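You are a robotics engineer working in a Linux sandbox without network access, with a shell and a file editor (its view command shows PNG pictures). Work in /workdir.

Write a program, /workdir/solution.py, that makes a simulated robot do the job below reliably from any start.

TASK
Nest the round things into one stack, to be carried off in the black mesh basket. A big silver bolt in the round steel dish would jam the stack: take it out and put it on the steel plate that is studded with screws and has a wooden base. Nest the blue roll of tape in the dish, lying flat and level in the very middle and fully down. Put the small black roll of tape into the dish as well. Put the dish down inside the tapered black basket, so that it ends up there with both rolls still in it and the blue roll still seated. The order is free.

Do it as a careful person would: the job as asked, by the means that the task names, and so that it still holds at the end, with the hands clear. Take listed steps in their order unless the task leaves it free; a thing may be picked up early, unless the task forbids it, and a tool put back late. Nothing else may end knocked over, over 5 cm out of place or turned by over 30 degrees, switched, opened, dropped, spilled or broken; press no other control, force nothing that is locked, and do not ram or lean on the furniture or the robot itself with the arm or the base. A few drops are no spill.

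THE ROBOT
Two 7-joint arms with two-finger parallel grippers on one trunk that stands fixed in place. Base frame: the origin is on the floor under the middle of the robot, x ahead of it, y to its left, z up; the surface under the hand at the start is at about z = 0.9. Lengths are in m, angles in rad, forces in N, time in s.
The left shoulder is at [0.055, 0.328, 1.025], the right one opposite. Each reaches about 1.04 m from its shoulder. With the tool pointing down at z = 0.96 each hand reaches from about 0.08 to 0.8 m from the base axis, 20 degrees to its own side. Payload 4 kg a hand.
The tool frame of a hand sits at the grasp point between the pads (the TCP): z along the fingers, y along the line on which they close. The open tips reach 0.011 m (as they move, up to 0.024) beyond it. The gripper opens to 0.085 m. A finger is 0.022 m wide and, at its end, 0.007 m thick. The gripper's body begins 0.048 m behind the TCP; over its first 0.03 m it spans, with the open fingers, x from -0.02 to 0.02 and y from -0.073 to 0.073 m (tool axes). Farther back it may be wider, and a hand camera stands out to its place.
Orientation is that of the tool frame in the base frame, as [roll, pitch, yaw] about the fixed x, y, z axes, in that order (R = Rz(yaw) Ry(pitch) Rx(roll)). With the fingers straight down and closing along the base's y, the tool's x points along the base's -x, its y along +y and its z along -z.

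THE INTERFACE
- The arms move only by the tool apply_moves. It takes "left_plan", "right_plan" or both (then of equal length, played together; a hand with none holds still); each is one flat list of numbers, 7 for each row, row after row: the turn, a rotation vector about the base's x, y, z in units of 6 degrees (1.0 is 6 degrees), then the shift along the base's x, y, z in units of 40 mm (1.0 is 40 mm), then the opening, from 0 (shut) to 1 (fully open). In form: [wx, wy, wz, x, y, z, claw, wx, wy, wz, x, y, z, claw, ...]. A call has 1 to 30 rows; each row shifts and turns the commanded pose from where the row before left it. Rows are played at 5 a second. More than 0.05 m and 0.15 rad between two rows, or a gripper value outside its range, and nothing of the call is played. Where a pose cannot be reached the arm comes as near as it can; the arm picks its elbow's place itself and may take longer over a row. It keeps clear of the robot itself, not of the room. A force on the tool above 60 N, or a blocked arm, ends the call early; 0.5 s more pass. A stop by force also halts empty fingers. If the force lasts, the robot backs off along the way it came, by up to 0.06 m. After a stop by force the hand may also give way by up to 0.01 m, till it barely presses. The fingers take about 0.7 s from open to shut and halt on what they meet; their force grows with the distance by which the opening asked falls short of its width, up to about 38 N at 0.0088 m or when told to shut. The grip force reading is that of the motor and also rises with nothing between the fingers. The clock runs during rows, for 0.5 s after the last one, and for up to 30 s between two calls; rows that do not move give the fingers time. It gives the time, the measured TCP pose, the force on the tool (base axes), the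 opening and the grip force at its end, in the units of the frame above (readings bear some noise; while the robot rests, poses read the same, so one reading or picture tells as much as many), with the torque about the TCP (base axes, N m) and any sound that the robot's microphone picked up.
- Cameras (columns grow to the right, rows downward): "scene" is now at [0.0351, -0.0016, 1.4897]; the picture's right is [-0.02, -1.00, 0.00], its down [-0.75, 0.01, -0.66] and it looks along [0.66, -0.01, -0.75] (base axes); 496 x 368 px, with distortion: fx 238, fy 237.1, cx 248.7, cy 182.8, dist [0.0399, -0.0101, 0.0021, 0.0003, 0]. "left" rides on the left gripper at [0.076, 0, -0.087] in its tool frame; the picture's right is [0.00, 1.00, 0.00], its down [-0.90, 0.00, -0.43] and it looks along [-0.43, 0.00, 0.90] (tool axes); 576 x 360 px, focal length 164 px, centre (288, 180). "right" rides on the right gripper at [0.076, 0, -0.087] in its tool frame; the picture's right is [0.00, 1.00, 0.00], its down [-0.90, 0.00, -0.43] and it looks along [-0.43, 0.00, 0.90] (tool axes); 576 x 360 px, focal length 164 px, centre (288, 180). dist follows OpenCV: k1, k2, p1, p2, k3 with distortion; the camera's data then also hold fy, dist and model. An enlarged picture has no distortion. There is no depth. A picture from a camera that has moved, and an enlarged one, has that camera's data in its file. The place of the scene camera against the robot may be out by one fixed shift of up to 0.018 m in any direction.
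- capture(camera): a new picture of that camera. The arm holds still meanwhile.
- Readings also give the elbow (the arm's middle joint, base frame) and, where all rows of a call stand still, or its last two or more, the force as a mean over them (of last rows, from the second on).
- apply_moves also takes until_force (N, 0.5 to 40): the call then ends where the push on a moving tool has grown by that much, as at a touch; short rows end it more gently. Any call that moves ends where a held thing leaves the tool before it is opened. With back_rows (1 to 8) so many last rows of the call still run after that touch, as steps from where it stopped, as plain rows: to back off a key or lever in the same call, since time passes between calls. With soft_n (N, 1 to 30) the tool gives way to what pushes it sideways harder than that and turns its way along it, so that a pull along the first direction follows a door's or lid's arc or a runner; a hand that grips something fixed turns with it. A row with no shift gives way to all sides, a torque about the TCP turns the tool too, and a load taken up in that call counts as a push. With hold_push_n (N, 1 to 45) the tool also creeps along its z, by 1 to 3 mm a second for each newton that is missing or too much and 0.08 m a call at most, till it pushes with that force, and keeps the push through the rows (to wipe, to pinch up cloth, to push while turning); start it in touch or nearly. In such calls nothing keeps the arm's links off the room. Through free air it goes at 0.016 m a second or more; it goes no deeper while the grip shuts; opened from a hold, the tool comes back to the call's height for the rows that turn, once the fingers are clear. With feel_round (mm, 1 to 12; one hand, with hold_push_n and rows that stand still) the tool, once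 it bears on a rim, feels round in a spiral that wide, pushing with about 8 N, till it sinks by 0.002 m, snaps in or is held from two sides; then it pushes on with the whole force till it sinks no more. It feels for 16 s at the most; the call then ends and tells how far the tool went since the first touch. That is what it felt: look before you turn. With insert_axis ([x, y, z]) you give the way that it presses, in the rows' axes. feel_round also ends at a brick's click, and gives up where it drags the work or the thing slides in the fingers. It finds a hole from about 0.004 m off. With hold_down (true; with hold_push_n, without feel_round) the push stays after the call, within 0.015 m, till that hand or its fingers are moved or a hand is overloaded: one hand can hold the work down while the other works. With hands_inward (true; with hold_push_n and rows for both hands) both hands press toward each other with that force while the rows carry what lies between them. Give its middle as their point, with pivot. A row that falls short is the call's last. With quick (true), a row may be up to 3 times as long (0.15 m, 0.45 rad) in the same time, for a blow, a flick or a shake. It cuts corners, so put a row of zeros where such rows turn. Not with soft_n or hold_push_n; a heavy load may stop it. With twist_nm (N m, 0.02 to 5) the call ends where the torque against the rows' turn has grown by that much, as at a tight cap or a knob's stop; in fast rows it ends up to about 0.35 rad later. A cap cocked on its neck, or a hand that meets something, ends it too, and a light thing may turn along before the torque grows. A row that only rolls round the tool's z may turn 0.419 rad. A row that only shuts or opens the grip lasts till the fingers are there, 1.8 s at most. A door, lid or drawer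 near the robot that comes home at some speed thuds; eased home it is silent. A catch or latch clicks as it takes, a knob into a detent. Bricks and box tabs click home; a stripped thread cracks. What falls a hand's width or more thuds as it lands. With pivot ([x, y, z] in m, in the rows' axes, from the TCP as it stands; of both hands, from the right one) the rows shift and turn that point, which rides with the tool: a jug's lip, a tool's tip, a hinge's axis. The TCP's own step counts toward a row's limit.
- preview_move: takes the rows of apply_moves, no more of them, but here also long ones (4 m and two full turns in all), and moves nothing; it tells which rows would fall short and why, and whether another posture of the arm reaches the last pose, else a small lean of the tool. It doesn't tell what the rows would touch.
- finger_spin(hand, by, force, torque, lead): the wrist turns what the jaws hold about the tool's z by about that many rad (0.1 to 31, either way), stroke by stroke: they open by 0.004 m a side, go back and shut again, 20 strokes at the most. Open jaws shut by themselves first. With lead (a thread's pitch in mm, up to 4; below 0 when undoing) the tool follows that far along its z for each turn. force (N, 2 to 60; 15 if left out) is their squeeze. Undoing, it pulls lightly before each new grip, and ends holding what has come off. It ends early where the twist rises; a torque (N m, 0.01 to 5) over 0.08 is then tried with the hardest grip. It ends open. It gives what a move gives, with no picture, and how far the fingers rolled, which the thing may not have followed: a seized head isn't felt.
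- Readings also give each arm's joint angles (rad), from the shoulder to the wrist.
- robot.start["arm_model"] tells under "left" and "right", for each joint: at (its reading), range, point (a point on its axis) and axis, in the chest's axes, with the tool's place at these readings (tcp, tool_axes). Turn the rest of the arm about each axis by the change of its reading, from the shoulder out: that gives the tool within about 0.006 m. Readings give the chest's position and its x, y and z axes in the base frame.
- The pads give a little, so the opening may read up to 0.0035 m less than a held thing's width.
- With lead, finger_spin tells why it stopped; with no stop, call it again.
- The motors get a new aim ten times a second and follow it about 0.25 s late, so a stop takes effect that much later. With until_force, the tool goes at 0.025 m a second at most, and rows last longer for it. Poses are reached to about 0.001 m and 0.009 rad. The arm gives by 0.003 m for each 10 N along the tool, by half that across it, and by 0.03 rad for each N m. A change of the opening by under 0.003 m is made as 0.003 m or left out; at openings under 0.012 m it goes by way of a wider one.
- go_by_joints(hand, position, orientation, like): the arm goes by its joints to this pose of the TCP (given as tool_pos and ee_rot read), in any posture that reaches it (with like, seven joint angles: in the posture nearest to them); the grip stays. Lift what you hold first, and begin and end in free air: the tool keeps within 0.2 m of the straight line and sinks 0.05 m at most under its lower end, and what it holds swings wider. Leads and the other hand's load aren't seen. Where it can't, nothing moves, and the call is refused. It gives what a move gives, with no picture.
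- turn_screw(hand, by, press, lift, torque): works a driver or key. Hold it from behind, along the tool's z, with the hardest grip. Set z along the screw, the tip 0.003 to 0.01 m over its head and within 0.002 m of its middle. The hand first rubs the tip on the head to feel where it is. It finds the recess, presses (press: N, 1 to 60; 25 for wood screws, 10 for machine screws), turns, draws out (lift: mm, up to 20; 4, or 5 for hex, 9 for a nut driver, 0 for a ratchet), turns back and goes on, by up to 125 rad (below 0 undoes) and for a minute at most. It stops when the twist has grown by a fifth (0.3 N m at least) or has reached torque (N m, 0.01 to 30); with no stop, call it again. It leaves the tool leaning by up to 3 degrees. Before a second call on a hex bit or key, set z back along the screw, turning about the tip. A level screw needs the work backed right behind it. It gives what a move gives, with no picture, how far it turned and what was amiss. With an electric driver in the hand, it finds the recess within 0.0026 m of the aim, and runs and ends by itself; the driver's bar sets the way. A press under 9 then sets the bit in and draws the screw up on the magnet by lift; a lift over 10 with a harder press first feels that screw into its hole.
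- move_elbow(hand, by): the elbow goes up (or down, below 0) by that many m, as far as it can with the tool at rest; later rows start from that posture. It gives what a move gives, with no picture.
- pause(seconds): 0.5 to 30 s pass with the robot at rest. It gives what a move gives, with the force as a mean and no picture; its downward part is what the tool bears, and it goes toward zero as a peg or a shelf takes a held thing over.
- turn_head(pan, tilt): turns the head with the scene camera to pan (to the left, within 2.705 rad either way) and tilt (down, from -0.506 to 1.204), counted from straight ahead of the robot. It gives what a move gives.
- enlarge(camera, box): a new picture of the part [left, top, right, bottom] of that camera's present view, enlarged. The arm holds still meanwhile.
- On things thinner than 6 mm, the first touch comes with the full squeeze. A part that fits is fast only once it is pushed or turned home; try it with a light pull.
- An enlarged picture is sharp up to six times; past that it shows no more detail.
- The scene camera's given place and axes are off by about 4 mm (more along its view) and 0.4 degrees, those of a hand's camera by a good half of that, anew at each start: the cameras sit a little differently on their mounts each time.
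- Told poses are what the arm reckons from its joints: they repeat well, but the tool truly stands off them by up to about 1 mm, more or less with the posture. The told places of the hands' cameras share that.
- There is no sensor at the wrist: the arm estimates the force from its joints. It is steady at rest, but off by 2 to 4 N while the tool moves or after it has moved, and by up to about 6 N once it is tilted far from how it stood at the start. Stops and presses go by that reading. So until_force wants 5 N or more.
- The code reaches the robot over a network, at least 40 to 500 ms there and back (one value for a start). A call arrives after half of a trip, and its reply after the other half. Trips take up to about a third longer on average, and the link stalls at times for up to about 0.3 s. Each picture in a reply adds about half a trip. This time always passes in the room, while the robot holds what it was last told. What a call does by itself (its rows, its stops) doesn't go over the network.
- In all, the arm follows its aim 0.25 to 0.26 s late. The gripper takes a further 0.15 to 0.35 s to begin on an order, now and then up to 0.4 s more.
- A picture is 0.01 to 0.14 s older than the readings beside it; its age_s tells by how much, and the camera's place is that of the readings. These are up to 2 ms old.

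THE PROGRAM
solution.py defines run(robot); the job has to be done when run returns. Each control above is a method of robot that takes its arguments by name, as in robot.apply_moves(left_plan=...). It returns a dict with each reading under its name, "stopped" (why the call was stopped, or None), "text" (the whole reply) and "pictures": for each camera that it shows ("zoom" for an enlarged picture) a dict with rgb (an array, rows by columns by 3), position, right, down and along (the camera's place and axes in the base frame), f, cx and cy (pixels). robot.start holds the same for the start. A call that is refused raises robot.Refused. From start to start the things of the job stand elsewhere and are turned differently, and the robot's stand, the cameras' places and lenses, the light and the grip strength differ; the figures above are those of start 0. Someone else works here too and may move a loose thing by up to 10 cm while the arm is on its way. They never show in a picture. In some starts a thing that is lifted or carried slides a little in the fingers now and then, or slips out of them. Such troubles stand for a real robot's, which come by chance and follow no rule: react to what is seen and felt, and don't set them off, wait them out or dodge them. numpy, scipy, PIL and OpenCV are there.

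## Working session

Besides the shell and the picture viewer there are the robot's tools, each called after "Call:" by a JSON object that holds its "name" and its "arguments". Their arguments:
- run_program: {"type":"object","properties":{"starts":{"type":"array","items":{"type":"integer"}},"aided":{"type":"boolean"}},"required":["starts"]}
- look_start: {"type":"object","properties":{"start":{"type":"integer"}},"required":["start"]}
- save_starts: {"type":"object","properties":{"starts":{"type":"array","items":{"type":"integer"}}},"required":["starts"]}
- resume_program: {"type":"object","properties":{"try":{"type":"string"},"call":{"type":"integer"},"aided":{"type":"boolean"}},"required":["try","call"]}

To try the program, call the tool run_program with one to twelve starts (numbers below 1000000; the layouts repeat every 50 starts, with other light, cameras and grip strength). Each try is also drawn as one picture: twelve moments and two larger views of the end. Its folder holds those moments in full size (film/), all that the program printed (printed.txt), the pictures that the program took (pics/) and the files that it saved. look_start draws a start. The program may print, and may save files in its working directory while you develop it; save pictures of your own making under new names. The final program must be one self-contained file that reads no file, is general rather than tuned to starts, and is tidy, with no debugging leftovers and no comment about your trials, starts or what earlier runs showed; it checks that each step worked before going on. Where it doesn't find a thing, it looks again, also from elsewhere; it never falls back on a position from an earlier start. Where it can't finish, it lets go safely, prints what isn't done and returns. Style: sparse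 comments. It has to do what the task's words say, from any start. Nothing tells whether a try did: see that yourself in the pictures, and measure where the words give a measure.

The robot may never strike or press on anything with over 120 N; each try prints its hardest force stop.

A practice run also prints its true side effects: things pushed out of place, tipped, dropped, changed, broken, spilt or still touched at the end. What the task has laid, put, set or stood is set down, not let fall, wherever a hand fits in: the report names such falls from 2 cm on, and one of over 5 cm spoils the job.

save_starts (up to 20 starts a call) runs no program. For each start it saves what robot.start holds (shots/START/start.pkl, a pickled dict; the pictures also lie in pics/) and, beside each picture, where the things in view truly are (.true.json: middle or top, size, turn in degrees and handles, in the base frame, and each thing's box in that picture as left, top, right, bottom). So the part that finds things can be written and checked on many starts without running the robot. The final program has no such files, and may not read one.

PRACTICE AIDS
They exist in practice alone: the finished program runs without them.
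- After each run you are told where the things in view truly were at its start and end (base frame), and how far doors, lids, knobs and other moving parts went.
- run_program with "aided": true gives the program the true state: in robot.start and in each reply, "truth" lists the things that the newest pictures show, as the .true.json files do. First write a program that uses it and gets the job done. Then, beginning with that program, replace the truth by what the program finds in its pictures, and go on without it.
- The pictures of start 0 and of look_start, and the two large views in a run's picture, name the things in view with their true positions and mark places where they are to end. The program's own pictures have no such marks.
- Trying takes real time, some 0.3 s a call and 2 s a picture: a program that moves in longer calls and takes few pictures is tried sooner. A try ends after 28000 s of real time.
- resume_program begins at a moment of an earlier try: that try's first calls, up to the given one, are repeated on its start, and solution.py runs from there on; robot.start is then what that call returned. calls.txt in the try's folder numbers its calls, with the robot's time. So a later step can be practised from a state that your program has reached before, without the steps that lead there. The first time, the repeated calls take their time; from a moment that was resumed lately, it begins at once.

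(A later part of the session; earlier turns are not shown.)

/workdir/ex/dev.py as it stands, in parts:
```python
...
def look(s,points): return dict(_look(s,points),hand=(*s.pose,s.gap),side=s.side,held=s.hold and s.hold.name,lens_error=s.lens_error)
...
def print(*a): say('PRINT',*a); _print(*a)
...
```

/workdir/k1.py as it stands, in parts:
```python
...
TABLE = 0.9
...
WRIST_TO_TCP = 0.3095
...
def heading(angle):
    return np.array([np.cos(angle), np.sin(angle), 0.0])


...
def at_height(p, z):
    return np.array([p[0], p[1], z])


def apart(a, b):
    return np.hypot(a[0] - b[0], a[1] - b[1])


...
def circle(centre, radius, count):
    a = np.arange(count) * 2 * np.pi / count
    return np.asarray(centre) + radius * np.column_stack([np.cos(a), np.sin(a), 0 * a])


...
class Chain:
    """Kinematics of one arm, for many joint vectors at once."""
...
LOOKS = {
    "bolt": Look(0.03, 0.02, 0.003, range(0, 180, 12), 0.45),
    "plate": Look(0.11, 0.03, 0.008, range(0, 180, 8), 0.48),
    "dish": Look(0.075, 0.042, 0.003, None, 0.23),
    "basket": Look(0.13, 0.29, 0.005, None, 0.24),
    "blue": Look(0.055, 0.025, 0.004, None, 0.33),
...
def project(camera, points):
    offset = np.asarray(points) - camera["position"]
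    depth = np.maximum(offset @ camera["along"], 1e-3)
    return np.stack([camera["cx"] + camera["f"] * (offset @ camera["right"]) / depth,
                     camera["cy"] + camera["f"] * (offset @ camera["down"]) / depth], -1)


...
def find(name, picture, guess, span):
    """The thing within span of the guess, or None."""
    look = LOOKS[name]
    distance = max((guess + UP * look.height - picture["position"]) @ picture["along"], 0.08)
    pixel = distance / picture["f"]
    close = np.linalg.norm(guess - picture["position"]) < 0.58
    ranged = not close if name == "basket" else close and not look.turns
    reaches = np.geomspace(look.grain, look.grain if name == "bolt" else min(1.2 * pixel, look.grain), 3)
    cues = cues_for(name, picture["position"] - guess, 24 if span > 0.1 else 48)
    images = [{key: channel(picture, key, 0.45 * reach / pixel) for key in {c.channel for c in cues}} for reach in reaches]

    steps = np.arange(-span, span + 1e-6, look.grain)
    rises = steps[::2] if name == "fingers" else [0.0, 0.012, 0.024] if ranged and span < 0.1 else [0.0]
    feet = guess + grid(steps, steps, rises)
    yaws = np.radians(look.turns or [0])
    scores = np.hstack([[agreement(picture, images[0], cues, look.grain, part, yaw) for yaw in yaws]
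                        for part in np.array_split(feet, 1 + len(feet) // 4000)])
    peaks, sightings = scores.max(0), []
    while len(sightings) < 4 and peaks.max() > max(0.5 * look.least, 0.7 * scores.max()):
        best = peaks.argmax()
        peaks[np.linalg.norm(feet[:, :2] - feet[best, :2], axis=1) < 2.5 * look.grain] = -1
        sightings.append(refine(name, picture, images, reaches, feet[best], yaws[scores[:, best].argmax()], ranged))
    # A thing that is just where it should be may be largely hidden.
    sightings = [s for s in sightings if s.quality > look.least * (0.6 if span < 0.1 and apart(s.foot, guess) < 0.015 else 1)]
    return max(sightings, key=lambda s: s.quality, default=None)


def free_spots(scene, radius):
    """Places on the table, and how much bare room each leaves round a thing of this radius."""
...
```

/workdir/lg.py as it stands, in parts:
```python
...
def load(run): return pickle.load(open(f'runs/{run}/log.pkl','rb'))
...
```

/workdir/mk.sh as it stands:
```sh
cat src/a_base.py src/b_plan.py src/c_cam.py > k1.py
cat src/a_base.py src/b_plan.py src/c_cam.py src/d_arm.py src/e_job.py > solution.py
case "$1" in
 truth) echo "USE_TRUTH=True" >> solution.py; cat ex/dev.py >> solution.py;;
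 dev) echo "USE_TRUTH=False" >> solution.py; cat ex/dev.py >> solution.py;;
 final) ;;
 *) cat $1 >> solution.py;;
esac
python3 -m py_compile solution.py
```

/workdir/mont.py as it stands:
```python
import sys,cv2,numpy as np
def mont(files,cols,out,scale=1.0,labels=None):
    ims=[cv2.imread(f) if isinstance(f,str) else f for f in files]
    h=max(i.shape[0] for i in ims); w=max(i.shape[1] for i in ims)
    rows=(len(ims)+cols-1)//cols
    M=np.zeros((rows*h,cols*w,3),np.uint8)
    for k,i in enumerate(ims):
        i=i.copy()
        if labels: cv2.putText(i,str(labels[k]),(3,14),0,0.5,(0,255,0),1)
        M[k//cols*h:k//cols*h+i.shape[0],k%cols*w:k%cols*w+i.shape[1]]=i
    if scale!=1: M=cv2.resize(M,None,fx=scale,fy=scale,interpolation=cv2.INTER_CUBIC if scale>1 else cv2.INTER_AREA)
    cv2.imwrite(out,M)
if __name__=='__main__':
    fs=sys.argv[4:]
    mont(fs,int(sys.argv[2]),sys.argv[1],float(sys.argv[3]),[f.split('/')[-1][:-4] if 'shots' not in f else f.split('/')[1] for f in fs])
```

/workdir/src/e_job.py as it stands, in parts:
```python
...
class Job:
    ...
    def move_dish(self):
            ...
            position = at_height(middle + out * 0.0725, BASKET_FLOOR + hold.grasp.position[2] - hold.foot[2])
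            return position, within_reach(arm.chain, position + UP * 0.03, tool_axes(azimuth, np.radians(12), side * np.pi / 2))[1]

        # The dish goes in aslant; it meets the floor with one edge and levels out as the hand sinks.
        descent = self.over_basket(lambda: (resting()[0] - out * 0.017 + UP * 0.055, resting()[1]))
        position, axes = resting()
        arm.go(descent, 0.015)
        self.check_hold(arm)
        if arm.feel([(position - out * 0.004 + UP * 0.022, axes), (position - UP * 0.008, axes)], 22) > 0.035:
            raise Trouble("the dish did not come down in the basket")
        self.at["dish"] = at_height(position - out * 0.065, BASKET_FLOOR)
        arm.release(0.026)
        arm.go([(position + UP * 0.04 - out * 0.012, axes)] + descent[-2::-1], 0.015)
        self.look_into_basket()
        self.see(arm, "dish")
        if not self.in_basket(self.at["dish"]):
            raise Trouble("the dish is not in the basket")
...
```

Call:
{"name": "run_program", "arguments": {"starts": [5,7,8,9,10,11], "aided": true}}

```text
start 5: the program ran to its end; ended at 389 s after 182 calls; force stops 0; side effects: none; picture: runs/019_start5/film.png
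truly, at the start (base frame, m): ten millimetre bolt middle [0.63, 0.09, 0.923], turned 90.0 degrees; steel test plate middle [0.409, 0.2, 0.916], turned 28.0 degrees; masking tape middle [0.837, 0.192, 0.912], turned 33.0 degrees; steel parts dish middle [0.63, 0.09, 0.921], turned 90.0 degrees; insulating tape middle [0.771, -0.016, 0.909], turned -103.0 degrees; waste paper basket middle [0.632, -0.25, 1.045], turned 110.0 degrees; gauge spindle middle [0.34, 0.409, 0.937], turned to 0.0 degrees (shut 0.0, open 122.0); red peak hand middle [0.334, 0.402, 0.932], turned to 0.0 degrees (shut 0.0, open 124.0); big hex bolt middle [0.45, 0.251, 0.928], turned 28.0 degrees; torque gauge middle [0.34, 0.41, 0.915], turned 90.0 degrees; middle hex bolt middle [0.397, 0.223, 0.928], turned 28.0 degrees; purple case lid middle [0.333, -0.278, 0.909], turned to 190.6 degrees (shut 0.0, open 191.0); hex socket screw middle [0.462, 0.197, 0.928], turned 28.0 degrees; star screw middle [0.435, 0.182, 0.928], turned 28.0 degrees; slotted screw middle [0.409, 0.168, 0.928], turned 28.0 degrees; extension bar middle [0.273, -0.195, 0.932], turned -90.0 degrees
truly, at the end (base frame, m): ten millimetre bolt middle [0.415, 0.199, 0.939], turned -155.0 degrees; steel test plate middle [0.409, 0.2, 0.916], turned 28.0 degrees; masking tape middle [0.627, -0.269, 0.93], turned -80.0 degrees; steel parts dish middle [0.626, -0.268, 0.925], turned -22.0 degrees; insulating tape middle [0.629, -0.269, 0.927], turned -88.0 degrees; waste paper basket middle [0.629, -0.265, 1.045], turned 111.0 degrees; box cover plate middle [0.3, -0.55, 0.941], turned 90.0 degrees; die-cast box middle [0.3, -0.55, 0.92], turned 90.0 degrees; gauge spindle middle [0.34, 0.409, 0.937], turned to 0.0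 degrees (shut 0.0, open 122.0); red peak hand middle [0.334, 0.402, 0.932], turned to 0.0 degrees (shut 0.0, open 124.0); sheared bolt head middle [0.47, 0.515, 0.905], turned 105.0 degrees; torque gauge middle [0.34, 0.41, 0.915], turned 90.0 degrees; ten millimetre washer middle [0.58, 0.565, 0.901], turned 115.0 degrees; ratchet screwdriver middle [0.173, -0.369, 0.916], turned -3.0 degrees; purple case lid middle [0.333, -0.278, 0.909], turned to 190.6 degrees (shut 0.0, open 191.0); yellow rag middle [0.47, -0.81, 0.903], its own corners [[0.615, -0.915, 0.902], [0.58, -0.678, 0.904], [0.327, -0.707, 0.901], [0.359, -0.951, 0.903]], 95% lying open
truly, parts that move: gauge spindle turns from 0 (shut) to 122 (open) degrees: 0 at the start, 0 to 0 on the way, 0 at the end; red peak hand turns from 0 (shut) to 124 (open) degrees: 0 at the start, 0 to 0 on the way, 0 at the end; purple case lid turns from 0 (shut) to 191 (open) degrees: 190.6 at the start, 190.6 to 190.6 on the way, 190.6 at the end; clear bit cover turns from 0 (shut) to 200 (open) degrees: 200 at the start, 200 to 200 on the way, 200 at the end; ratchet collar turns from -24 (shut) to 24 (open) degrees: -0 at the start, -0 to -0 on the way, -0 at the end
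Setback: the left arm was stopped: stopped in row 8 (left hand): the held thing left the tool; the commanded pose is now the measured one
Done.
 157.0 STOP stopped in row 8 (left hand): the held thing left the tool; the commanded p [0.7439, 0.2896, 1.0743] [0.3663, -0.5455, 1.1192]

start 7: the program ran to its end; ended at 450 s after 197 calls; force stops 0; side effects: none; picture: runs/019_start7/film.png
truly, at the start (base frame, m): ten millimetre bolt middle [0.63, 0.09, 0.923], turned 90.0 degrees; steel test plate middle [0.223, 0.138, 0.916], turned 107.0 degrees; masking tape middle [0.804, 0.306, 0.912], turned -58.0 degrees; steel parts dish middle [0.63, 0.09, 0.921], turned 90.0 degrees; insulating tape middle [0.856, -0.1, 0.909], turned -144.0 degrees; waste paper basket middle [0.636, -0.227, 1.045], turned -85.0 degrees; gauge spindle middle [0.34, 0.409, 0.937], turned to 0.0 degrees (shut 0.0, open 122.0); red peak hand middle [0.334, 0.402, 0.932], turned to 0.0 degrees (shut 0.0, open 124.0); torque gauge middle [0.34, 0.41, 0.915], turned 90.0 degrees; purple case lid middle [0.333, -0.278, 0.909], turned to 190.6 degrees (shut 0.0, open 191.0); extension bar middle [0.273, -0.195, 0.932], turned -90.0 degrees; back cover screw middle [0.272, -0.502, 0.941], turned 90.0 degrees; ribbed cross-head bit middle [0.38, -0.161, 0.925], turned 90.0 degrees; screwdriver set case middle [0.335, -0.176, 0.919], turned 90.0 degrees; seven millimetre socket middle [0.298, -0.167, 0.923], turned 79.0 degrees; hex socket screw middle [0.237, 0.189, 0.928], turned 107.0 degrees
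truly, at the end (base frame, m): ten millimetre bolt middle [0.225, 0.133, 0.939], turned 103.0 degrees; steel test plate middle [0.223, 0.138, 0.916], turned 107.0 degrees; masking tape middle [0.633, -0.235, 0.93], turned -164.0 degrees; steel parts dish middle [0.633, -0.235, 0.925], turned -24.0 degrees; insulating tape middle [0.636, -0.234, 0.927], turned -151.0 degrees; waste paper basket middle [0.635, -0.233, 1.045], turned -85.0 degrees; front cover screw middle [0.328, -0.598, 0.941], turned 90.0 degrees; box cover plate middle [0.3, -0.55, 0.941], turned 90.0 degrees; die-cast box middle [0.3, -0.55, 0.92], turned 90.0 degrees; gauge spindle middle [0.34, 0.409, 0.937], turned to 0.0 degrees (shut 0.0, open 122.0); red peak hand middle [0.334, 0.402, 0.932], turned to 0.0 degrees (shut 0.0, open 124.0); sheared bolt head middle [0.47, 0.515, 0.905], turned 105.0 degrees; torque gauge middle [0.34, 0.41, 0.915], turned 90.0 degrees; ten millimetre nut middle [0.55, 0.515, 0.904], turned 90.0 degrees; ten millimetre washer middle [0.58, 0.565, 0.901], turned 115.0 degrees; ratchet screwdriver middle [0.173, -0.369, 0.916], turned -3.0 degrees
truly, parts that move: gauge spindle turns from 0 (shut) to 122 (open) degrees: 0 at the start, 0 to 0 on the way, 0 at the end; red peak hand turns from 0 (shut) to 124 (open) degrees: 0 at the start, 0 to 0 on the way, 0 at the end; purple case lid turns from 0 (shut) to 191 (open) degrees: 190.6 at the start, 190.6 to 190.6 on the way, 190.6 at the end; clear bit cover turns from 0 (shut) to 200 (open) degrees: 200 at the start, 200 to 200 on the way, 200 at the end; ratchet collar turns from -24 (shut) to 24 (open) degrees: -0 at the start, -0 to -0 on the way, -0 at the end; magnetic bit holder turns from 0 (shut)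 to 360 (open) degrees: -0 at the start, -0 to -0 on the way, -0 at the end
Done.

start 8: the program ran to its end; ended at 391 s after 178 calls; force stops 0; side effects: none; picture: runs/019_start8/film.png
truly, at the start (base frame, m): ten millimetre bolt middle [0.63, 0.09, 0.923], turned 90.0 degrees; steel test plate middle [0.23, 0.037, 0.916], turned 86.0 degrees; masking tape middle [0.67, 0.334, 0.912], turned -113.0 degrees; steel parts dish middle [0.63, 0.09, 0.921], turned 90.0 degrees; insulating tape middle [0.86, 0.165, 0.909], turned 35.0 degrees; waste paper basket middle [0.63, -0.2, 1.045], turned 90.0 degrees; gauge spindle middle [0.34, 0.409, 0.937], turned to 0.0 degrees (shut 0.0, open 122.0); red peak hand middle [0.334, 0.402, 0.932], turned to 0.0 degrees (shut 0.0, open 124.0); torque gauge middle [0.34, 0.41, 0.915], turned 90.0 degrees; purple case lid middle [0.333, -0.278, 0.909], turned to 190.6 degrees (shut 0.0, open 191.0); extension bar middle [0.273, -0.195, 0.932], turned -90.0 degrees; back cover screw middle [0.272, -0.502, 0.941], turned 90.0 degrees; ribbed cross-head bit middle [0.38, -0.161, 0.925], turned 90.0 degrees; screwdriver set case middle [0.335, -0.176, 0.919], turned 90.0 degrees; seven millimetre socket middle [0.298, -0.167, 0.923], turned 79.0 degrees; cross-head bit middle [0.357, -0.139, 0.925], turned 90.0 degrees
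truly, at the end (base frame, m): ten millimetre bolt middle [0.231, 0.03, 0.939], turned 84.0 degrees; steel test plate middle [0.23, 0.037, 0.916], turned 86.0 degrees; masking tape middle [0.626, -0.208, 0.93], turned 122.0 degrees; steel parts dish middle [0.626, -0.209, 0.925], turned -23.0 degrees; insulating tape middle [0.627, -0.208, 0.927], turned -2.0 degrees; waste paper basket middle [0.629, -0.206, 1.045], turned 90.0 degrees; front cover screw middle [0.328, -0.598, 0.941], turned 90.0 degrees; box cover plate middle [0.3, -0.55, 0.941], turned 90.0 degrees; die-cast box middle [0.3, -0.55, 0.92], turned 90.0 degrees; gauge spindle middle [0.34, 0.409, 0.937], turned to 0.0 degrees (shut 0.0, open 122.0); red peak hand middle [0.334, 0.402, 0.932], turned to 0.0 degrees (shut 0.0, open 124.0); sheared bolt head middle [0.47, 0.515, 0.905], turned 105.0 degrees; torque gauge middle [0.34, 0.41, 0.915], turned 90.0 degrees; ratchet screwdriver middle [0.173, -0.369, 0.916], turned -3.0 degrees; purple case lid middle [0.333, -0.278, 0.909], turned to 190.6 degrees (shut 0.0, open 191.0); yellow rag middle [0.47, -0.81, 0.903], its own corners [[0.615, -0.915, 0.902], [0.58, -0.678, 0.904], [0.327, -0.707, 0.901], [0.359, -0.951, 0.903]], 95% lying open
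truly, parts that move: gauge spindle turns from 0 (shut) to 122 (open) degrees: 0 at the start, 0 to 0 on the way, 0 at the end; red peak hand turns from 0 (shut) to 124 (open) degrees: 0 at the start, 0 to 0 on the way, 0 at the end; purple case lid turns from 0 (shut) to 191 (open) degrees: 190.6 at the start, 190.6 to 190.6 on the way, 190.6 at the end; clear bit cover turns from 0 (shut) to 200 (open) degrees: 200 at the start, 200 to 200 on the way, 200 at the end; ratchet collar turns from -24 (shut) to 24 (open) degrees: -0 at the start, -0 to -0 on the way, -0 at the end; magnetic bit holder turns from 0 (shut) to 360 (open) degrees: -0 at the start, -0 to -0 on the way, -0 at the end
Setback: the black roll is not in the left hand's view
Done.

start 9: the program ran to its end; ended at 467 s after 217 calls; force stops 0; side effects: none; picture: runs/019_start9/film.png
truly, at the start (base frame, m): ten millimetre bolt middle [0.63, 0.09, 0.923], turned 90.0 degrees; steel test plate middle [0.249, 0.096, 0.916], turned 156.0 degrees; masking tape middle [0.704, 0.356, 0.912], turned 3.0 degrees; steel parts dish middle [0.63, 0.09, 0.921], turned 90.0 degrees; insulating tape middle [0.85, -0.033, 0.909], turned 156.0 degrees; waste paper basket middle [0.63, -0.2, 1.045], turned 90.0 degrees; gauge spindle middle [0.34, 0.409, 0.937], turned to 0.0 degrees (shut 0.0, open 122.0); red peak hand middle [0.334, 0.402, 0.932], turned to 0.0 degrees (shut 0.0, open 124.0); torque gauge middle [0.34, 0.41, 0.915], turned 90.0 degrees; purple case lid middle [0.333, -0.278, 0.909], turned to 190.6 degrees (shut 0.0, open 191.0); extension bar middle [0.273, -0.195, 0.932], turned -90.0 degrees; back cover screw middle [0.272, -0.502, 0.941], turned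 90.0 degrees; ribbed cross-head bit middle [0.38, -0.161, 0.925], turned 90.0 degrees; screwdriver set case middle [0.335, -0.176, 0.919], turned 90.0 degrees; seven millimetre socket middle [0.298, -0.167, 0.923], turned 79.0 degrees; cross-head bit middle [0.357, -0.139, 0.925], turned 90.0 degrees
truly, at the end (base frame, m): ten millimetre bolt middle [0.255, 0.094, 0.939], turned 153.0 degrees; steel test plate middle [0.249, 0.096, 0.916], turned 156.0 degrees; masking tape middle [0.626, -0.207, 0.93], turned -149.0 degrees; steel parts dish middle [0.625, -0.207, 0.925], turned -22.0 degrees; insulating tape middle [0.627, -0.207, 0.927], turned 163.0 degrees; waste paper basket middle [0.629, -0.204, 1.045], turned 90.0 degrees; box cover plate middle [0.3, -0.55, 0.941], turned 90.0 degrees; die-cast box middle [0.3, -0.55, 0.92], turned 90.0 degrees; gauge spindle middle [0.34, 0.409, 0.937], turned to 0.0 degrees (shut 0.0, open 122.0); red peak hand middle [0.334, 0.402, 0.932], turned to 0.0 degrees (shut 0.0, open 124.0); sheared bolt head middle [0.47, 0.515, 0.905], turned 105.0 degrees; torque gauge middle [0.34, 0.41, 0.915], turned 90.0 degrees; ten millimetre nut middle [0.55, 0.515, 0.904], turned 90.0 degrees; ten millimetre washer middle [0.58, 0.565, 0.901], turned 115.0 degrees; ratchet screwdriver middle [0.173, -0.369, 0.916], turned -3.0 degrees; purple case lid middle [0.333, -0.278, 0.909], turned to 190.6 degrees (shut 0.0, open 191.0)
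truly, parts that move: gauge spindle turns from 0 (shut) to 122 (open) degrees: 0 at the start, 0 to 0 on the way, 0 at the end; red peak hand turns from 0 (shut) to 124 (open) degrees: 0 at the start, 0 to 0 on the way, 0 at the end; purple case lid turns from 0 (shut) to 191 (open) degrees: 190.6 at the start, 190.6 to 190.6 on the way, 190.6 at the end; clear bit cover turns from 0 (shut) to 200 (open) degrees: 200 at the start, 200 to 200 on the way, 200 at the end; ratchet collar turns from -24 (shut) to 24 (open) degrees: -0 at the start, -0 to -0 on the way, -0 at the end; magnetic bit holder turns from 0 (shut) to 360 (open) degrees: -0 at the start, -0 to -0 on the way, -0 at the end
Setback: the left arm was stopped: stopped in row 9 (left hand): the held thing left the tool; the commanded pose is now the measured one
Setback: the left arm was stopped: stopped in row 10 (left hand): the held thing left the tool; the commanded pose is now the measured one
Done.
 166.2 STOP stopped in row 9 (left hand): the held thing left the tool; the commanded p [0.5985, 0.4329, 1.1067] [0.3661, -0.5457, 1.12]
 194.5 STOP stopped in row 10 (left hand): the held thing left the tool; the commanded  [0.5401, 0.4537, 1.118] [0.366, -0.5457, 1.12]

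start 10: the program ran to its end; ended at 367 s after 176 calls; force stops 0; side effects: none; picture: runs/019_start10/film.png
truly, at the start (base frame, m): ten millimetre bolt middle [0.63, 0.04, 0.923], turned 90.0 degrees; steel test plate middle [0.303, 0.194, 0.916], turned 172.0 degrees; masking tape middle [0.799, 0.191, 0.912], turned 116.0 degrees; steel parts dish middle [0.63, 0.04, 0.921], turned 90.0 degrees; insulating tape middle [0.825, -0.024, 0.909], turned -118.0 degrees; waste paper basket middle [0.629, -0.345, 1.045], turned 12.0 degrees; gauge spindle middle [0.34, 0.359, 0.937], turned to 0.0 degrees (shut 0.0, open 122.0); red peak hand middle [0.334, 0.352, 0.932], turned to 0.0 degrees (shut 0.0, open 124.0); torque gauge middle [0.34, 0.36, 0.915], turned 90.0 degrees; purple case lid middle [0.333, -0.328, 0.909], turned to 190.6 degrees (shut 0.0, open 191.0); ribbed cross-head screw middle [0.351, 0.216, 0.928], turned 172.0 degrees; slotted screw middle [0.322, 0.22, 0.928], turned 172.0 degrees; extension bar middle [0.273, -0.245, 0.932], turned -90.0 degrees; star screw middle [0.292, 0.224, 0.928], turned 172.0 degrees; screwdriver set case middle [0.335, -0.226, 0.919], turned 90.0 degrees; seven millimetre socket middle [0.298, -0.217, 0.923], turned 79.0 degrees
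truly, at the end (base frame, m): ten millimetre bolt middle [0.308, 0.194, 0.939], turned 169.0 degrees; steel test plate middle [0.303, 0.194, 0.916], turned 172.0 degrees; masking tape middle [0.653, -0.263, 0.93], turned 76.0 degrees; steel parts dish middle [0.653, -0.262, 0.925], turned -23.0 degrees; insulating tape middle [0.654, -0.262, 0.927], turned -146.0 degrees; waste paper basket middle [0.655, -0.261, 1.045], turned 11.0 degrees; box cover plate middle [0.3, -0.6, 0.941], turned 90.0 degrees; front cover screw middle [0.328, -0.648, 0.941], turned 90.0 degrees; die-cast box middle [0.3, -0.6, 0.92], turned 90.0 degrees; sheared bolt head middle [0.47, 0.465, 0.905], turned 105.0 degrees; gauge spindle middle [0.34, 0.359, 0.937], turned to 0.0 degrees (shut 0.0, open 122.0); red peak hand middle [0.334, 0.352, 0.932], turned to 0.0 degrees (shut 0.0, open 124.0); torque gauge middle [0.34, 0.36, 0.915], turned 90.0 degrees; ten millimetre nut middle [0.55, 0.465, 0.904], turned 90.0 degrees; ten millimetre washer middle [0.58, 0.515, 0.901], turned 115.0 degrees; purple case lid middle [0.333, -0.328, 0.909], turned to 190.6 degrees (shut 0.0, open 191.0)
truly, parts that move: gauge spindle turns from 0 (shut) to 122 (open) degrees: 0 at the start, 0 to 0 on the way, 0 at the end; red peak hand turns from 0 (shut) to 124 (open) degrees: 0 at the start, 0 to 0 on the way, 0 at the end; purple case lid turns from 0 (shut) to 191 (open) degrees: 190.6 at the start, 190.6 to 190.6 on the way, 190.6 at the end; ratchet collar turns from -24 (shut) to 24 (open) degrees: -0 at the start, -0 to -0 on the way, -0 at the end; clear bit cover turns from 0 (shut) to 200 (open) degrees: 200 at the start, 200 to 200 on the way, 200 at the end; magnetic bit holder turns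 from 0 (shut) to 360 (open) degrees: -0 at the start, -0 to -0 on the way, -0 at the end
Done.

start 11: the program ran to its end; ended at 415 s after 184 calls; force stops 0; side effects: none; picture: runs/019_start11/film.png
truly, at the start (base frame, m): ten millimetre bolt middle [0.63, 0.14, 0.923], turned 90.0 degrees; steel test plate middle [0.438, 0.253, 0.916], turned 85.0 degrees; masking tape middle [0.816, 0.234, 0.912], turned 162.0 degrees; steel parts dish middle [0.63, 0.14, 0.921], turned 90.0 degrees; insulating tape middle [0.835, 0.096, 0.909], turned -83.0 degrees; waste paper basket middle [0.633, -0.102, 1.045], turned -175.0 degrees; big hex bolt middle [0.418, 0.315, 0.928], turned 85.0 degrees; gauge spindle middle [0.34, 0.459, 0.937], turned to 0.0 degrees (shut 0.0, open 122.0); red peak hand middle [0.334, 0.452, 0.932], turned to 0.0 degrees (shut 0.0, open 124.0); back cover screw middle [0.272, -0.452, 0.941], turned 90.0 degrees; purple case lid middle [0.333, -0.228, 0.909], turned to 190.6 degrees (shut 0.0, open 191.0); torque gauge middle [0.34, 0.46, 0.915], turned 90.0 degrees; ribbed cross-head screw middle [0.462, 0.206, 0.928], turned 85.0 degrees; box cover plate middle [0.3, -0.5, 0.941], turned 90.0 degrees; cross-head screw middle [0.459, 0.176, 0.928], turned 85.0 degrees; die-cast box middle [0.3, -0.5, 0.92], turned 90.0 degrees
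truly, at the end (base frame, m): ten millimetre bolt middle [0.438, 0.253, 0.939], turned -99.0 degrees; steel test plate middle [0.438, 0.253, 0.916], turned 85.0 degrees; masking tape middle [0.629, -0.113, 0.93], turned 49.0 degrees; steel parts dish middle [0.629, -0.112, 0.925], turned -15.0 degrees; insulating tape middle [0.63, -0.113, 0.927], turned -106.0 degrees; waste paper basket middle [0.633, -0.11, 1.045], turned -175.0 degrees; box cover plate middle [0.3, -0.5, 0.941], turned 90.0 degrees; gauge spindle middle [0.34, 0.459, 0.937], turned to 0.0 degrees (shut 0.0, open 122.0); red peak hand middle [0.334, 0.452, 0.932], turned to 0.0 degrees (shut 0.0, open 124.0); die-cast box middle [0.3, -0.5, 0.92], turned 90.0 degrees; torque gauge middle [0.34, 0.46, 0.915], turned 90.0 degrees; sheared bolt head middle [0.47, 0.565, 0.905], turned 105.0 degrees; ten millimetre nut middle [0.55, 0.565, 0.904], turned 90.0 degrees; big hex bolt middle [0.418, 0.315, 0.928], turned 85.0 degrees; lid middle [0.23, -0.82, 1.053], turned 110.0 degrees; ten millimetre washer middle [0.58, 0.615, 0.901], turned 115.0 degrees
truly, parts that move: gauge spindle turns from 0 (shut) to 122 (open) degrees: 0 at the start, 0 to 0 on the way, 0 at the end; red peak hand turns from 0 (shut) to 124 (open) degrees: 0 at the start, 0 to 0 on the way, 0 at the end; purple case lid turns from 0 (shut) to 191 (open) degrees: 190.6 at the start, 190.6 to 190.6 on the way, 190.6 at the end; shaft clip slides from 0 (shut) to 2 (open) mm: -0 at the start, -0 to -0 on the way, -0 at the end; clear bit cover turns from 0 (shut) to 200 (open) degrees: 200 at the start, 200 to 200 on the way, 200 at the end
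Setback: the left arm can't get there
Done.
```

```bash
cd /workdir; for s in 8 11; do echo "== $s"; grep -v "basket S" runs/019_start$s/trace.txt | cut -c1-140 | grep -B6 -A8 "Setback"; done; echo == 5; grep -v "basket S" runs/019_start5/trace.txt | cut -c1-150 | grep -A12 "pinch dish"
```

```text
== 8
 256.2 find 47 black S [0.8532 0.1607 0.9   ] 0.52 | err [-6.8 -4.3  0.5] 0
 256.2 nest_grasp 0.0 tilt 6 az 32
 265.2 stand_off left az -12 tilt 30 o 0.085 price -1.01
 265.2 find 49 black H [0.8612 0.1646 0.8978] 0.76 | err [ 1.2 -0.4 -1.7] 0
 269.8 find 50 black H None None | err [0.815, 0.245, 0.909] 0
 269.8 find 51 black H None None | err [0.815, 0.245, 0.909] 0
 269.8 PRINT Setback: the black roll is not in the left hand's view
 279.1 find 54 black S [0.81   0.2397 0.9   ] 0.53 | err [-5.  -5.3  0.5] 0
 279.1 nest_grasp 0.0 tilt 6 az 32
 285.9 stand_off left az -8 tilt 18 o 0.085 price -1.14
 285.9 find 56 black H [0.8155 0.2446 0.8976] 0.76 | err [ 0.5 -0.4 -1.9] 0
 288.8 find 57 black H [0.815  0.2445 0.8974] 0.75 | err [ 0.  -0.5 -2.1] 0
 291.5 feel left short -0.0000 F [ 1.5  1.9 -0.3] o 0.0848
 293.1 pinch black o 0.0605 38.8
 296.3 check_hold o 0.0605
== 11
 174.8 stand_off left az -8 tilt 18 o 0.044 price -1.14
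 174.8 find 36 blue H [0.8095 0.288  0.8995] 0.77 | err [ 0.5  0.  -0. ] 0
 179.4 find 37 blue H [0.8096 0.2881 0.8992] 0.73 | err [ 0.6  0.1 -0.3] 0
 182.5 feel left short -0.0005 F [ 0.6 -0.7  1.7] o 0.0443
 184.4 pinch blue o 0.0184 32.9
 187.8 check_hold o 0.0184
 189.5 PRINT Setback: the left arm can't get there
 194.9 stand_off left az -28 tilt 18 o 0.020 price -0.31
 197.6 check_hold o 0.0184
 200.4 feel left short 0.0018 F [-0.7 -1.4  3. ] o 0.0184
 213.3 find 40 blue S [0.5877 0.1196 0.9   ] 0.84 | err [-5.3 -5.4  0.5] 0
 213.3 nest_grasp -0.046 tilt 3 az -20
 224.6 stand_off right az 72 tilt 3 o 0.038 price -1.22
 224.6 find 42 blue H [0.594  0.1254 0.8988] 0.76 | err [ 1.   0.4 -0.7] 0
 229.5 find 43 blue H [0.5937 0.1255 0.8982] 0.75 | err [ 0.7  0.5 -1.3] 0
== 5
  93.6 pinch dish o 0.0043 24.6
  96.8 check_hold o 0.0043
 102.8 find 24 basket H [ 0.6324 -0.2486  0.9   ] 0.18 | err [0.4 1.4 0. ] 0
 112.6 check_hold o 0.004
 116.2 STOP stopped in row 15 (right hand): the force on the tool changed by as much as [0.3657, 0.5461, 1.1201] [0.6463, -0.2064, 0.9625]
 116.2 feel right short 0.0212 F [ 1.2 -1.1  3.5] o 0.0076
 130.8 find 25 basket H [ 0.6302 -0.2649  0.9   ] 0.46 | err [1.2 1.1 0. ] 0
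 130.8 find 26 dish H [ 0.6246 -0.268   0.9068] 0.44 | err [0.6 1.  2.8] 0
 136.6 find 29 blue S [0.8297 0.1882 0.9   ] 0.81 | err [-7.3 -3.8  0.5] 0
 136.6 nest_grasp -0.046 tilt 3 az -40
 144.7 stand_off left az -8 tilt 24 o 0.044 price -1.08
 144.7 find 31 blue H [0.8378 0.1909 0.8991] 0.77 | err [ 0.8 -1.1 -0.4] 0
 147.4 find 32 blue H [0.8381 0.1912 0.8989] 0.71 | err [ 1.1 -0.8 -0.6] 0
```

```bash
cd /workdir; grep -h "nudge" runs/019_*/trace.txt; for s in 5 7 8 9 10 11; do echo == $s; grep -E "feel right" runs/019_start$s/trace.txt | cut -c1-90 | sed -n 2p; grep -E "dish H" runs/019_start$s/trace.txt | tail -1 | cut -c1-100; done
```

```text
 245.5 nudge_blue extra 0.0000 short -0.0010
 282.2 nudge_blue extra 0.0000 short 0.0005
 268.9 nudge_blue extra 0.0000 short 0.0011
 277.8 nudge_blue extra 0.0000 short -0.0017
 292.7 nudge_blue extra -0.0017 short 0.0017
 305.8 nudge_blue extra 0.0000 short -0.0001
 246.2 nudge_blue extra 0.0000 short -0.0009
 312.2 nudge_blue extra 0.0000 short -0.0017
 325.9 nudge_blue extra -0.0017 short 0.0017
 339.5 nudge_blue extra 0.0000 short 0.0001
== 5
 116.2 feel right short 0.0212 F [ 1.2 -1.1  3.5] o 0.0076
 369.9 find 62 dish H [ 0.6272 -0.2668  0.9053] 0.37 | err [1.2 1.2 1.3] 0
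== 7
 135.1 feel right short 0.0103 F [ 0.6  2.8 15.5] o 0.014
 424.8 find 65 dish H [ 0.6339 -0.2346  0.9044] 0.44 | err [0.9 0.4 0.4] 0
== 8
 119.5 feel right short 0.0106 F [-1.7  1.1 14.8] o 0.0148
 366.2 find 64 dish H [ 0.6258 -0.209   0.9053] 0.4 | err [-0.2 -0.   1.3] 0
== 9
 122.4 feel right short 0.0090 F [-1.8  3.4 10.8] o 0.0143
 445.1 find 77 dish H [ 0.6265 -0.2066  0.9049] 0.42 | err [1.5 0.4 0.9] 0
== 10
 120.3 feel right short 0.0336 F [-1.5 -0.1  5.2] o 0.0075
 347.9 find 61 dish H [ 0.6544 -0.2624  0.9028] 0.45 | err [ 1.4 -0.4 -1.2] 0
== 11
 131.5 feel right short 0.0095 F [-2.8 -0.6 13.2] o 0.0135
 393.2 find 66 dish H [ 0.6299 -0.113   0.9034] 0.42 | err [ 0.9 -1.  -0.6] 0
```

```bash
cd /workdir; for s in 5 7 8 9 10 11; do grep -A3 "pinch dish" runs/019_start$s/trace.txt | grep "basket H" | cut -c1-100; done; grep -h -A4 "pinch dish" runs/01[78]*/trace.txt | grep "basket H" | cut -c1-100; cat lg.py | head -30; python3 lg.py v/a.png 2 1.2 019_start5:24 019_start5:25; grep -n "until_force" runs/019_start10/calls.txt | cut -c1-200 | head -5
```

```text
 102.8 find 24 basket H [ 0.6324 -0.2486  0.9   ] 0.18 | err [0.4 1.4 0. ] 0
 121.6 find 25 basket H [ 0.6379 -0.2264  0.9   ] 0.2 | err [1.9 0.6 0. ] 0
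 106.6 find 25 basket H [ 0.6303 -0.1988  0.9   ] 0.19 | err [0.3 1.2 0. ] 0
 109.4 find 25 basket H [ 0.6311 -0.1986  0.9   ] 0.22 | err [1.1 1.4 0. ] 0
 108.7 find 27 basket H [ 0.6578 -0.2552  0.9   ] 0.18 | err [2.8 2.8 0. ] 0
 118.4 find 25 basket H [ 0.6332 -0.1034  0.9   ] 0.18 | err [ 0.2 -1.4  0. ] 0
 110.3 find 27 basket H [ 0.6354 -0.2183  0.9034] 0.19 | err [1.4 2.7 3.4] 0
 135.3 find 31 basket H [ 0.6356 -0.2187  0.9   ] 0.17 | err [1.6 2.3 0. ] 0
 113.0 find 26 basket H [ 0.6331 -0.2485  0.9   ] 0.23 | err [3.1 1.5 0. ] 0
import pickle,sys,cv2,numpy as np
from mont import mont
def load(run): return pickle.load(open(f'runs/{run}/log.pkl','rb'))
if __name__=='__main__':
    out,cols,scale=sys.argv[1],int(sys.argv[2]),float(sys.argv[3]); ims=[];lab=[]
    for a in sys.argv[4:]:
        run,idx=a.split(':'); L=load(run)
        for i in idx.split(','):
            e=L[int(i)]; ims.append(e['pic']['rgb'][...,::-1]); lab.append(f"{run[4:]} {i} {e['name']}")
    mont(ims,cols,out,scale,lab)
```

View /workdir/v/a.png

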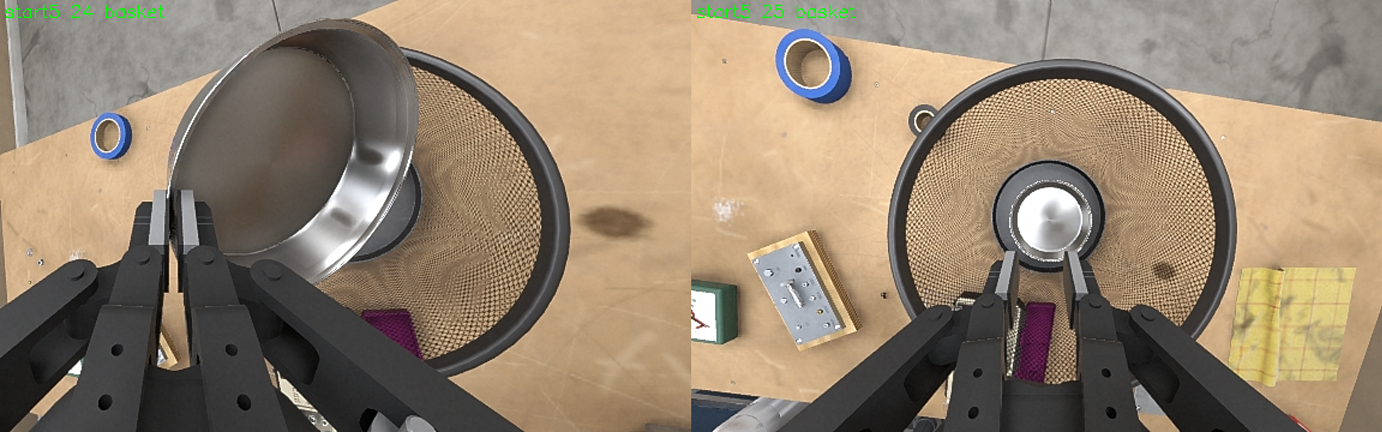

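```bash
cd /workdir; head -5 runs/019_start10/calls.txt | cut -c1-200; awk '$0 ~ /1[12][0-9]\.[0-9]/' runs/019_start10/calls.txt | cut -c1-160 | head -14
```

```text
1 2.2 s apply_moves
2 10.2 s go_by_joints
3 10.3 s enlarge
4 12.6 s apply_moves
5 21.2 s go_by_joints
55 115.5 s apply_moves
56 117.0 s apply_moves
57 120.3 s apply_moves
58 122.6 s apply_moves
59 129.1 s apply_moves
```

```bash
cd /workdir; grep -h -A6 "pinch dish" runs/019_start{7,8,10,11}/trace.txt | grep -E "STOP|feel" | cut -c1-150
cat > t5.py <<'EOF'
import k1,glob
from k1 import *
from lg import load
k1.LOOKS['basket']=k1.LOOKS['basket']._replace(least=0.02)
for r in sorted(glob.glob('runs/01[789]*')):
    for i,e in enumerate(load(r[5:])):
        if e['name']=='basket' and e['held']=='dish':
            t=at_height(e['pic']['truth']['basket']['centre'],TABLE); o=[]
            for a in range(0,360,60):
                for d,sp in((.04,.06),(.1,.06),(.09,.16)):
                    s=find('basket',e['pic'],t+d*heading(np.radians(a)),sp)
                    o.append((d,sp,s and apart(s.foot,t)<.008,s and s.quality or 0))
            print(r[5:],'true',[ (sum(1 for x in o if x[0]==d and x[2]), round(min([x[3] for x in o if x[0]==d and x[2]],default=0),2)) for d in(.04,.09)],'false',round(max([x[3] for x in o if not x[2]],default=0),2))
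EOF
python3 t5.py
```

```text
 135.1 feel right short 0.0103 F [ 0.6  2.8 15.5] o 0.014
 119.5 feel right short 0.0106 F [-1.7  1.1 14.8] o 0.0148
 120.3 STOP stopped in row 14 (right hand): the force on the tool changed by as much as [0.3756, 0.5453, 1.1204] [0.6737, -0.2053, 0.9749]
 120.3 feel right short 0.0336 F [-1.5 -0.1  5.2] o 0.0075
 131.5 feel right short 0.0095 F [-2.8 -0.6 13.2] o 0.0135
017_start0 true [(6, np.float32(0.2)), (6, np.float32(0.2))] false 0.12
018_start0 true [(6, np.float32(0.17)), (6, np.float32(0.17))] false 0.1
018_start4 true [(6, np.float32(0.23)), (6, np.float32(0.23))] false 0.07
019_start10 true [(6, np.float32(0.18)), (6, np.float32(0.18))] false 0.1
019_start11 true [(6, np.float32(0.17)), (6, np.float32(0.17))] false 0.1
019_start5 true [(6, np.float32(0.18)), (6, np.float32(0.18))] false 0.11
019_start7 true [(6, np.float32(0.2)), (6, np.float32(0.2))] false 0.11
019_start8 true [(6, np.float32(0.19)), (6, np.float32(0.19))] false 0.1
019_start9 true [(6, np.float32(0.21)), (6, np.float32(0.21))] false 0.11
```

```bash
cd /workdir; python3 - <<'EOF'
def edit(p,*pairs):
    s=open(p).read()
    for a,b in pairs:
        assert s.count(a)==1,(s.count(a),a)
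        s=s.replace(a,b)
    open(p,'w').write(s)
edit('src/c_cam.py',('''    # A thing that is just where it should be may be largely hidden.
    sightings = [s for s in sightings if s.quality > look.least * (0.6 if span < 0.1 and apart(s.foot, guess) < 0.015 else 1)]
    return max(sightings, key=lambda s: s.quality, default=None)
''','''    best = max(sightings, key=lambda s: s.quality, default=None)
    # A thing that is just where it should be may be largely hidden.
    expected = best and span < 0.1 and apart(best.foot, guess) < 0.015
    return best if best and best.quality > look.least * (0.6 if expected else 1) else None
'''),('0.005, None, 0.24)','0.005, None, 0.19)'))
edit('src/e_job.py',('axes)], 22)','axes)], 30)'))
EOF
cat > ed.py <<'EOF'
def edit(p,*pairs):
    p='/workdir/'+p; s=open(p).read()
    for a,b in pairs:
        assert s.count(a)==1,(s.count(a),a)
        s=s.replace(a,b)
    open(p,'w').write(s)
EOF
sh mk.sh dev; grep -E "blue|basket S" runs/019_start11/trace.txt | cut -c1-120 | head -14
cat > t6.py <<'EOF'
from k1 import *
from lg import load
import pickle
np.set_printoptions(precision=3,suppress=True,linewidth=160)
L=load('019_start11'); e=L[37]; sc=[x for x in L[:37] if x['name']=='basket' and 'hand' not in x['pic']][-1]['pic']
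st=pickle.load(open('shots/11/start.pkl','rb')); c=Chain(st,'left'); cr=Chain(st,'right')
bk=e['known']['basket']; foot=at_height(e['found'][0],TABLE)
spots,room=free_spots(sc,.055)
for reach in (.655+WRIST_TO_TCP*np.sin(np.radians(3)),.7):
    beyond = np.linalg.norm((spots - cr.shoulder)[:, :2], axis=1) - reach
    crowded = np.maximum(0.035 - room, 0) + np.maximum(0.24 - np.linalg.norm(spots - bk, axis=1), 0)
    prices = np.linalg.norm(spots - foot, axis=1) + 20 * (crowded + np.maximum(beyond, 0))
    prices[room < 0.01] = np.inf
    for _ in range(5):
        b=prices.argmin(); print(round(reach,3),spots[b],round(prices[b],2),round(room[b],3),round(beyond[b],3),round(apart(spots[b],bk),3))
        prices[np.linalg.norm(spots - spots[b], axis=1) < 0.06] = np.inf
im=np.ascontiguousarray(sc['rgb'][...,::-1])
for p in project(sc,spots[room>0.01]): cv2.circle(im,tuple(int(v) for v in p),0,(0,255,0))
cv2.imwrite('v/a.png',cv2.resize(im,None,fx=2,fy=2))
EOF
python3 t6.py
```

```text
  22.4 find 3 basket S [ 0.6377 -0.1062  0.8817] 0.64 | err [  4.7  -4.2 -18.3] 0
  34.7 find 6 basket S [ 0.6367 -0.1062  0.8824] 0.64 | err [  3.7  -4.2 -17.6] 0
  34.7 find 8 basket S [ 0.6517 -0.1066  0.8817] 0.64 | err [ 18.7  -4.6 -18.3] 0
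  34.7 find 11 basket S [ 0.6517 -0.1066  0.8817] 0.64 | err [ 18.7  -4.6 -18.3] 0
  88.5 find 20 basket S [ 0.6506 -0.1064  0.8824] 0.64 | err [ 17.6  -4.4 -17.6] 0
 154.4 find 29 basket S [ 0.6522 -0.1152  0.8817] 0.64 | err [ 19.2  -5.2 -18.3] 0
 154.4 find 30 blue S [0.8035 0.2254 0.9   ] 0.82 | err [-12.5  -8.6   0.5] 0
 163.4 find 32 blue H [0.817  0.2339 0.8995] 0.78 | err [ 1.  -0.1 -0. ] 0
 166.3 find 33 blue H [0.8166 0.2342 0.8992] 0.76 | err [ 0.6  0.2 -0.3] 0
 169.2 find 34 blue H None None | err [0.809, 0.288, 0.912] 0
 169.2 find 35 blue H [0.8098 0.2883 0.8998] 0.73 | err [0.8 0.3 0.3] 0
 174.8 find 36 blue H [0.8095 0.288  0.8995] 0.77 | err [ 0.5  0.  -0. ] 0
 179.4 find 37 blue H [0.8096 0.2881 0.8992] 0.73 | err [ 0.6  0.1 -0.3] 0
 184.4 pinch blue o 0.0184 32.9
0.671 [ 0.695 -0.35   0.9  ] 0.65 0.036 -0.031 0.246
0.671 [ 0.635 -0.355  0.9  ] 0.67 0.064 -0.09 0.243
0.671 [ 0.72  -0.405  0.9  ] 0.7 0.075 -0.002 0.306
0.671 [ 0.66 -0.41  0.9 ] 0.71 0.054 -0.061 0.3
0.671 [ 0.695 -0.46   0.9  ] 0.76 0.08 -0.018 0.354
0.7 [0.595 0.125 0.9  ] 0.38 0.035 0.005 0.24
0.7 [ 0.695 -0.35   0.9  ] 0.65 0.036 -0.06 0.246
0.7 [ 0.635 -0.355  0.9  ] 0.67 0.064 -0.119 0.243
0.7 [ 0.75  -0.375  0.9  ] 0.67 0.035 -0.003 0.288
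0.7 [ 0.7  -0.41  0.9 ] 0.71 0.087 -0.05 0.306
```

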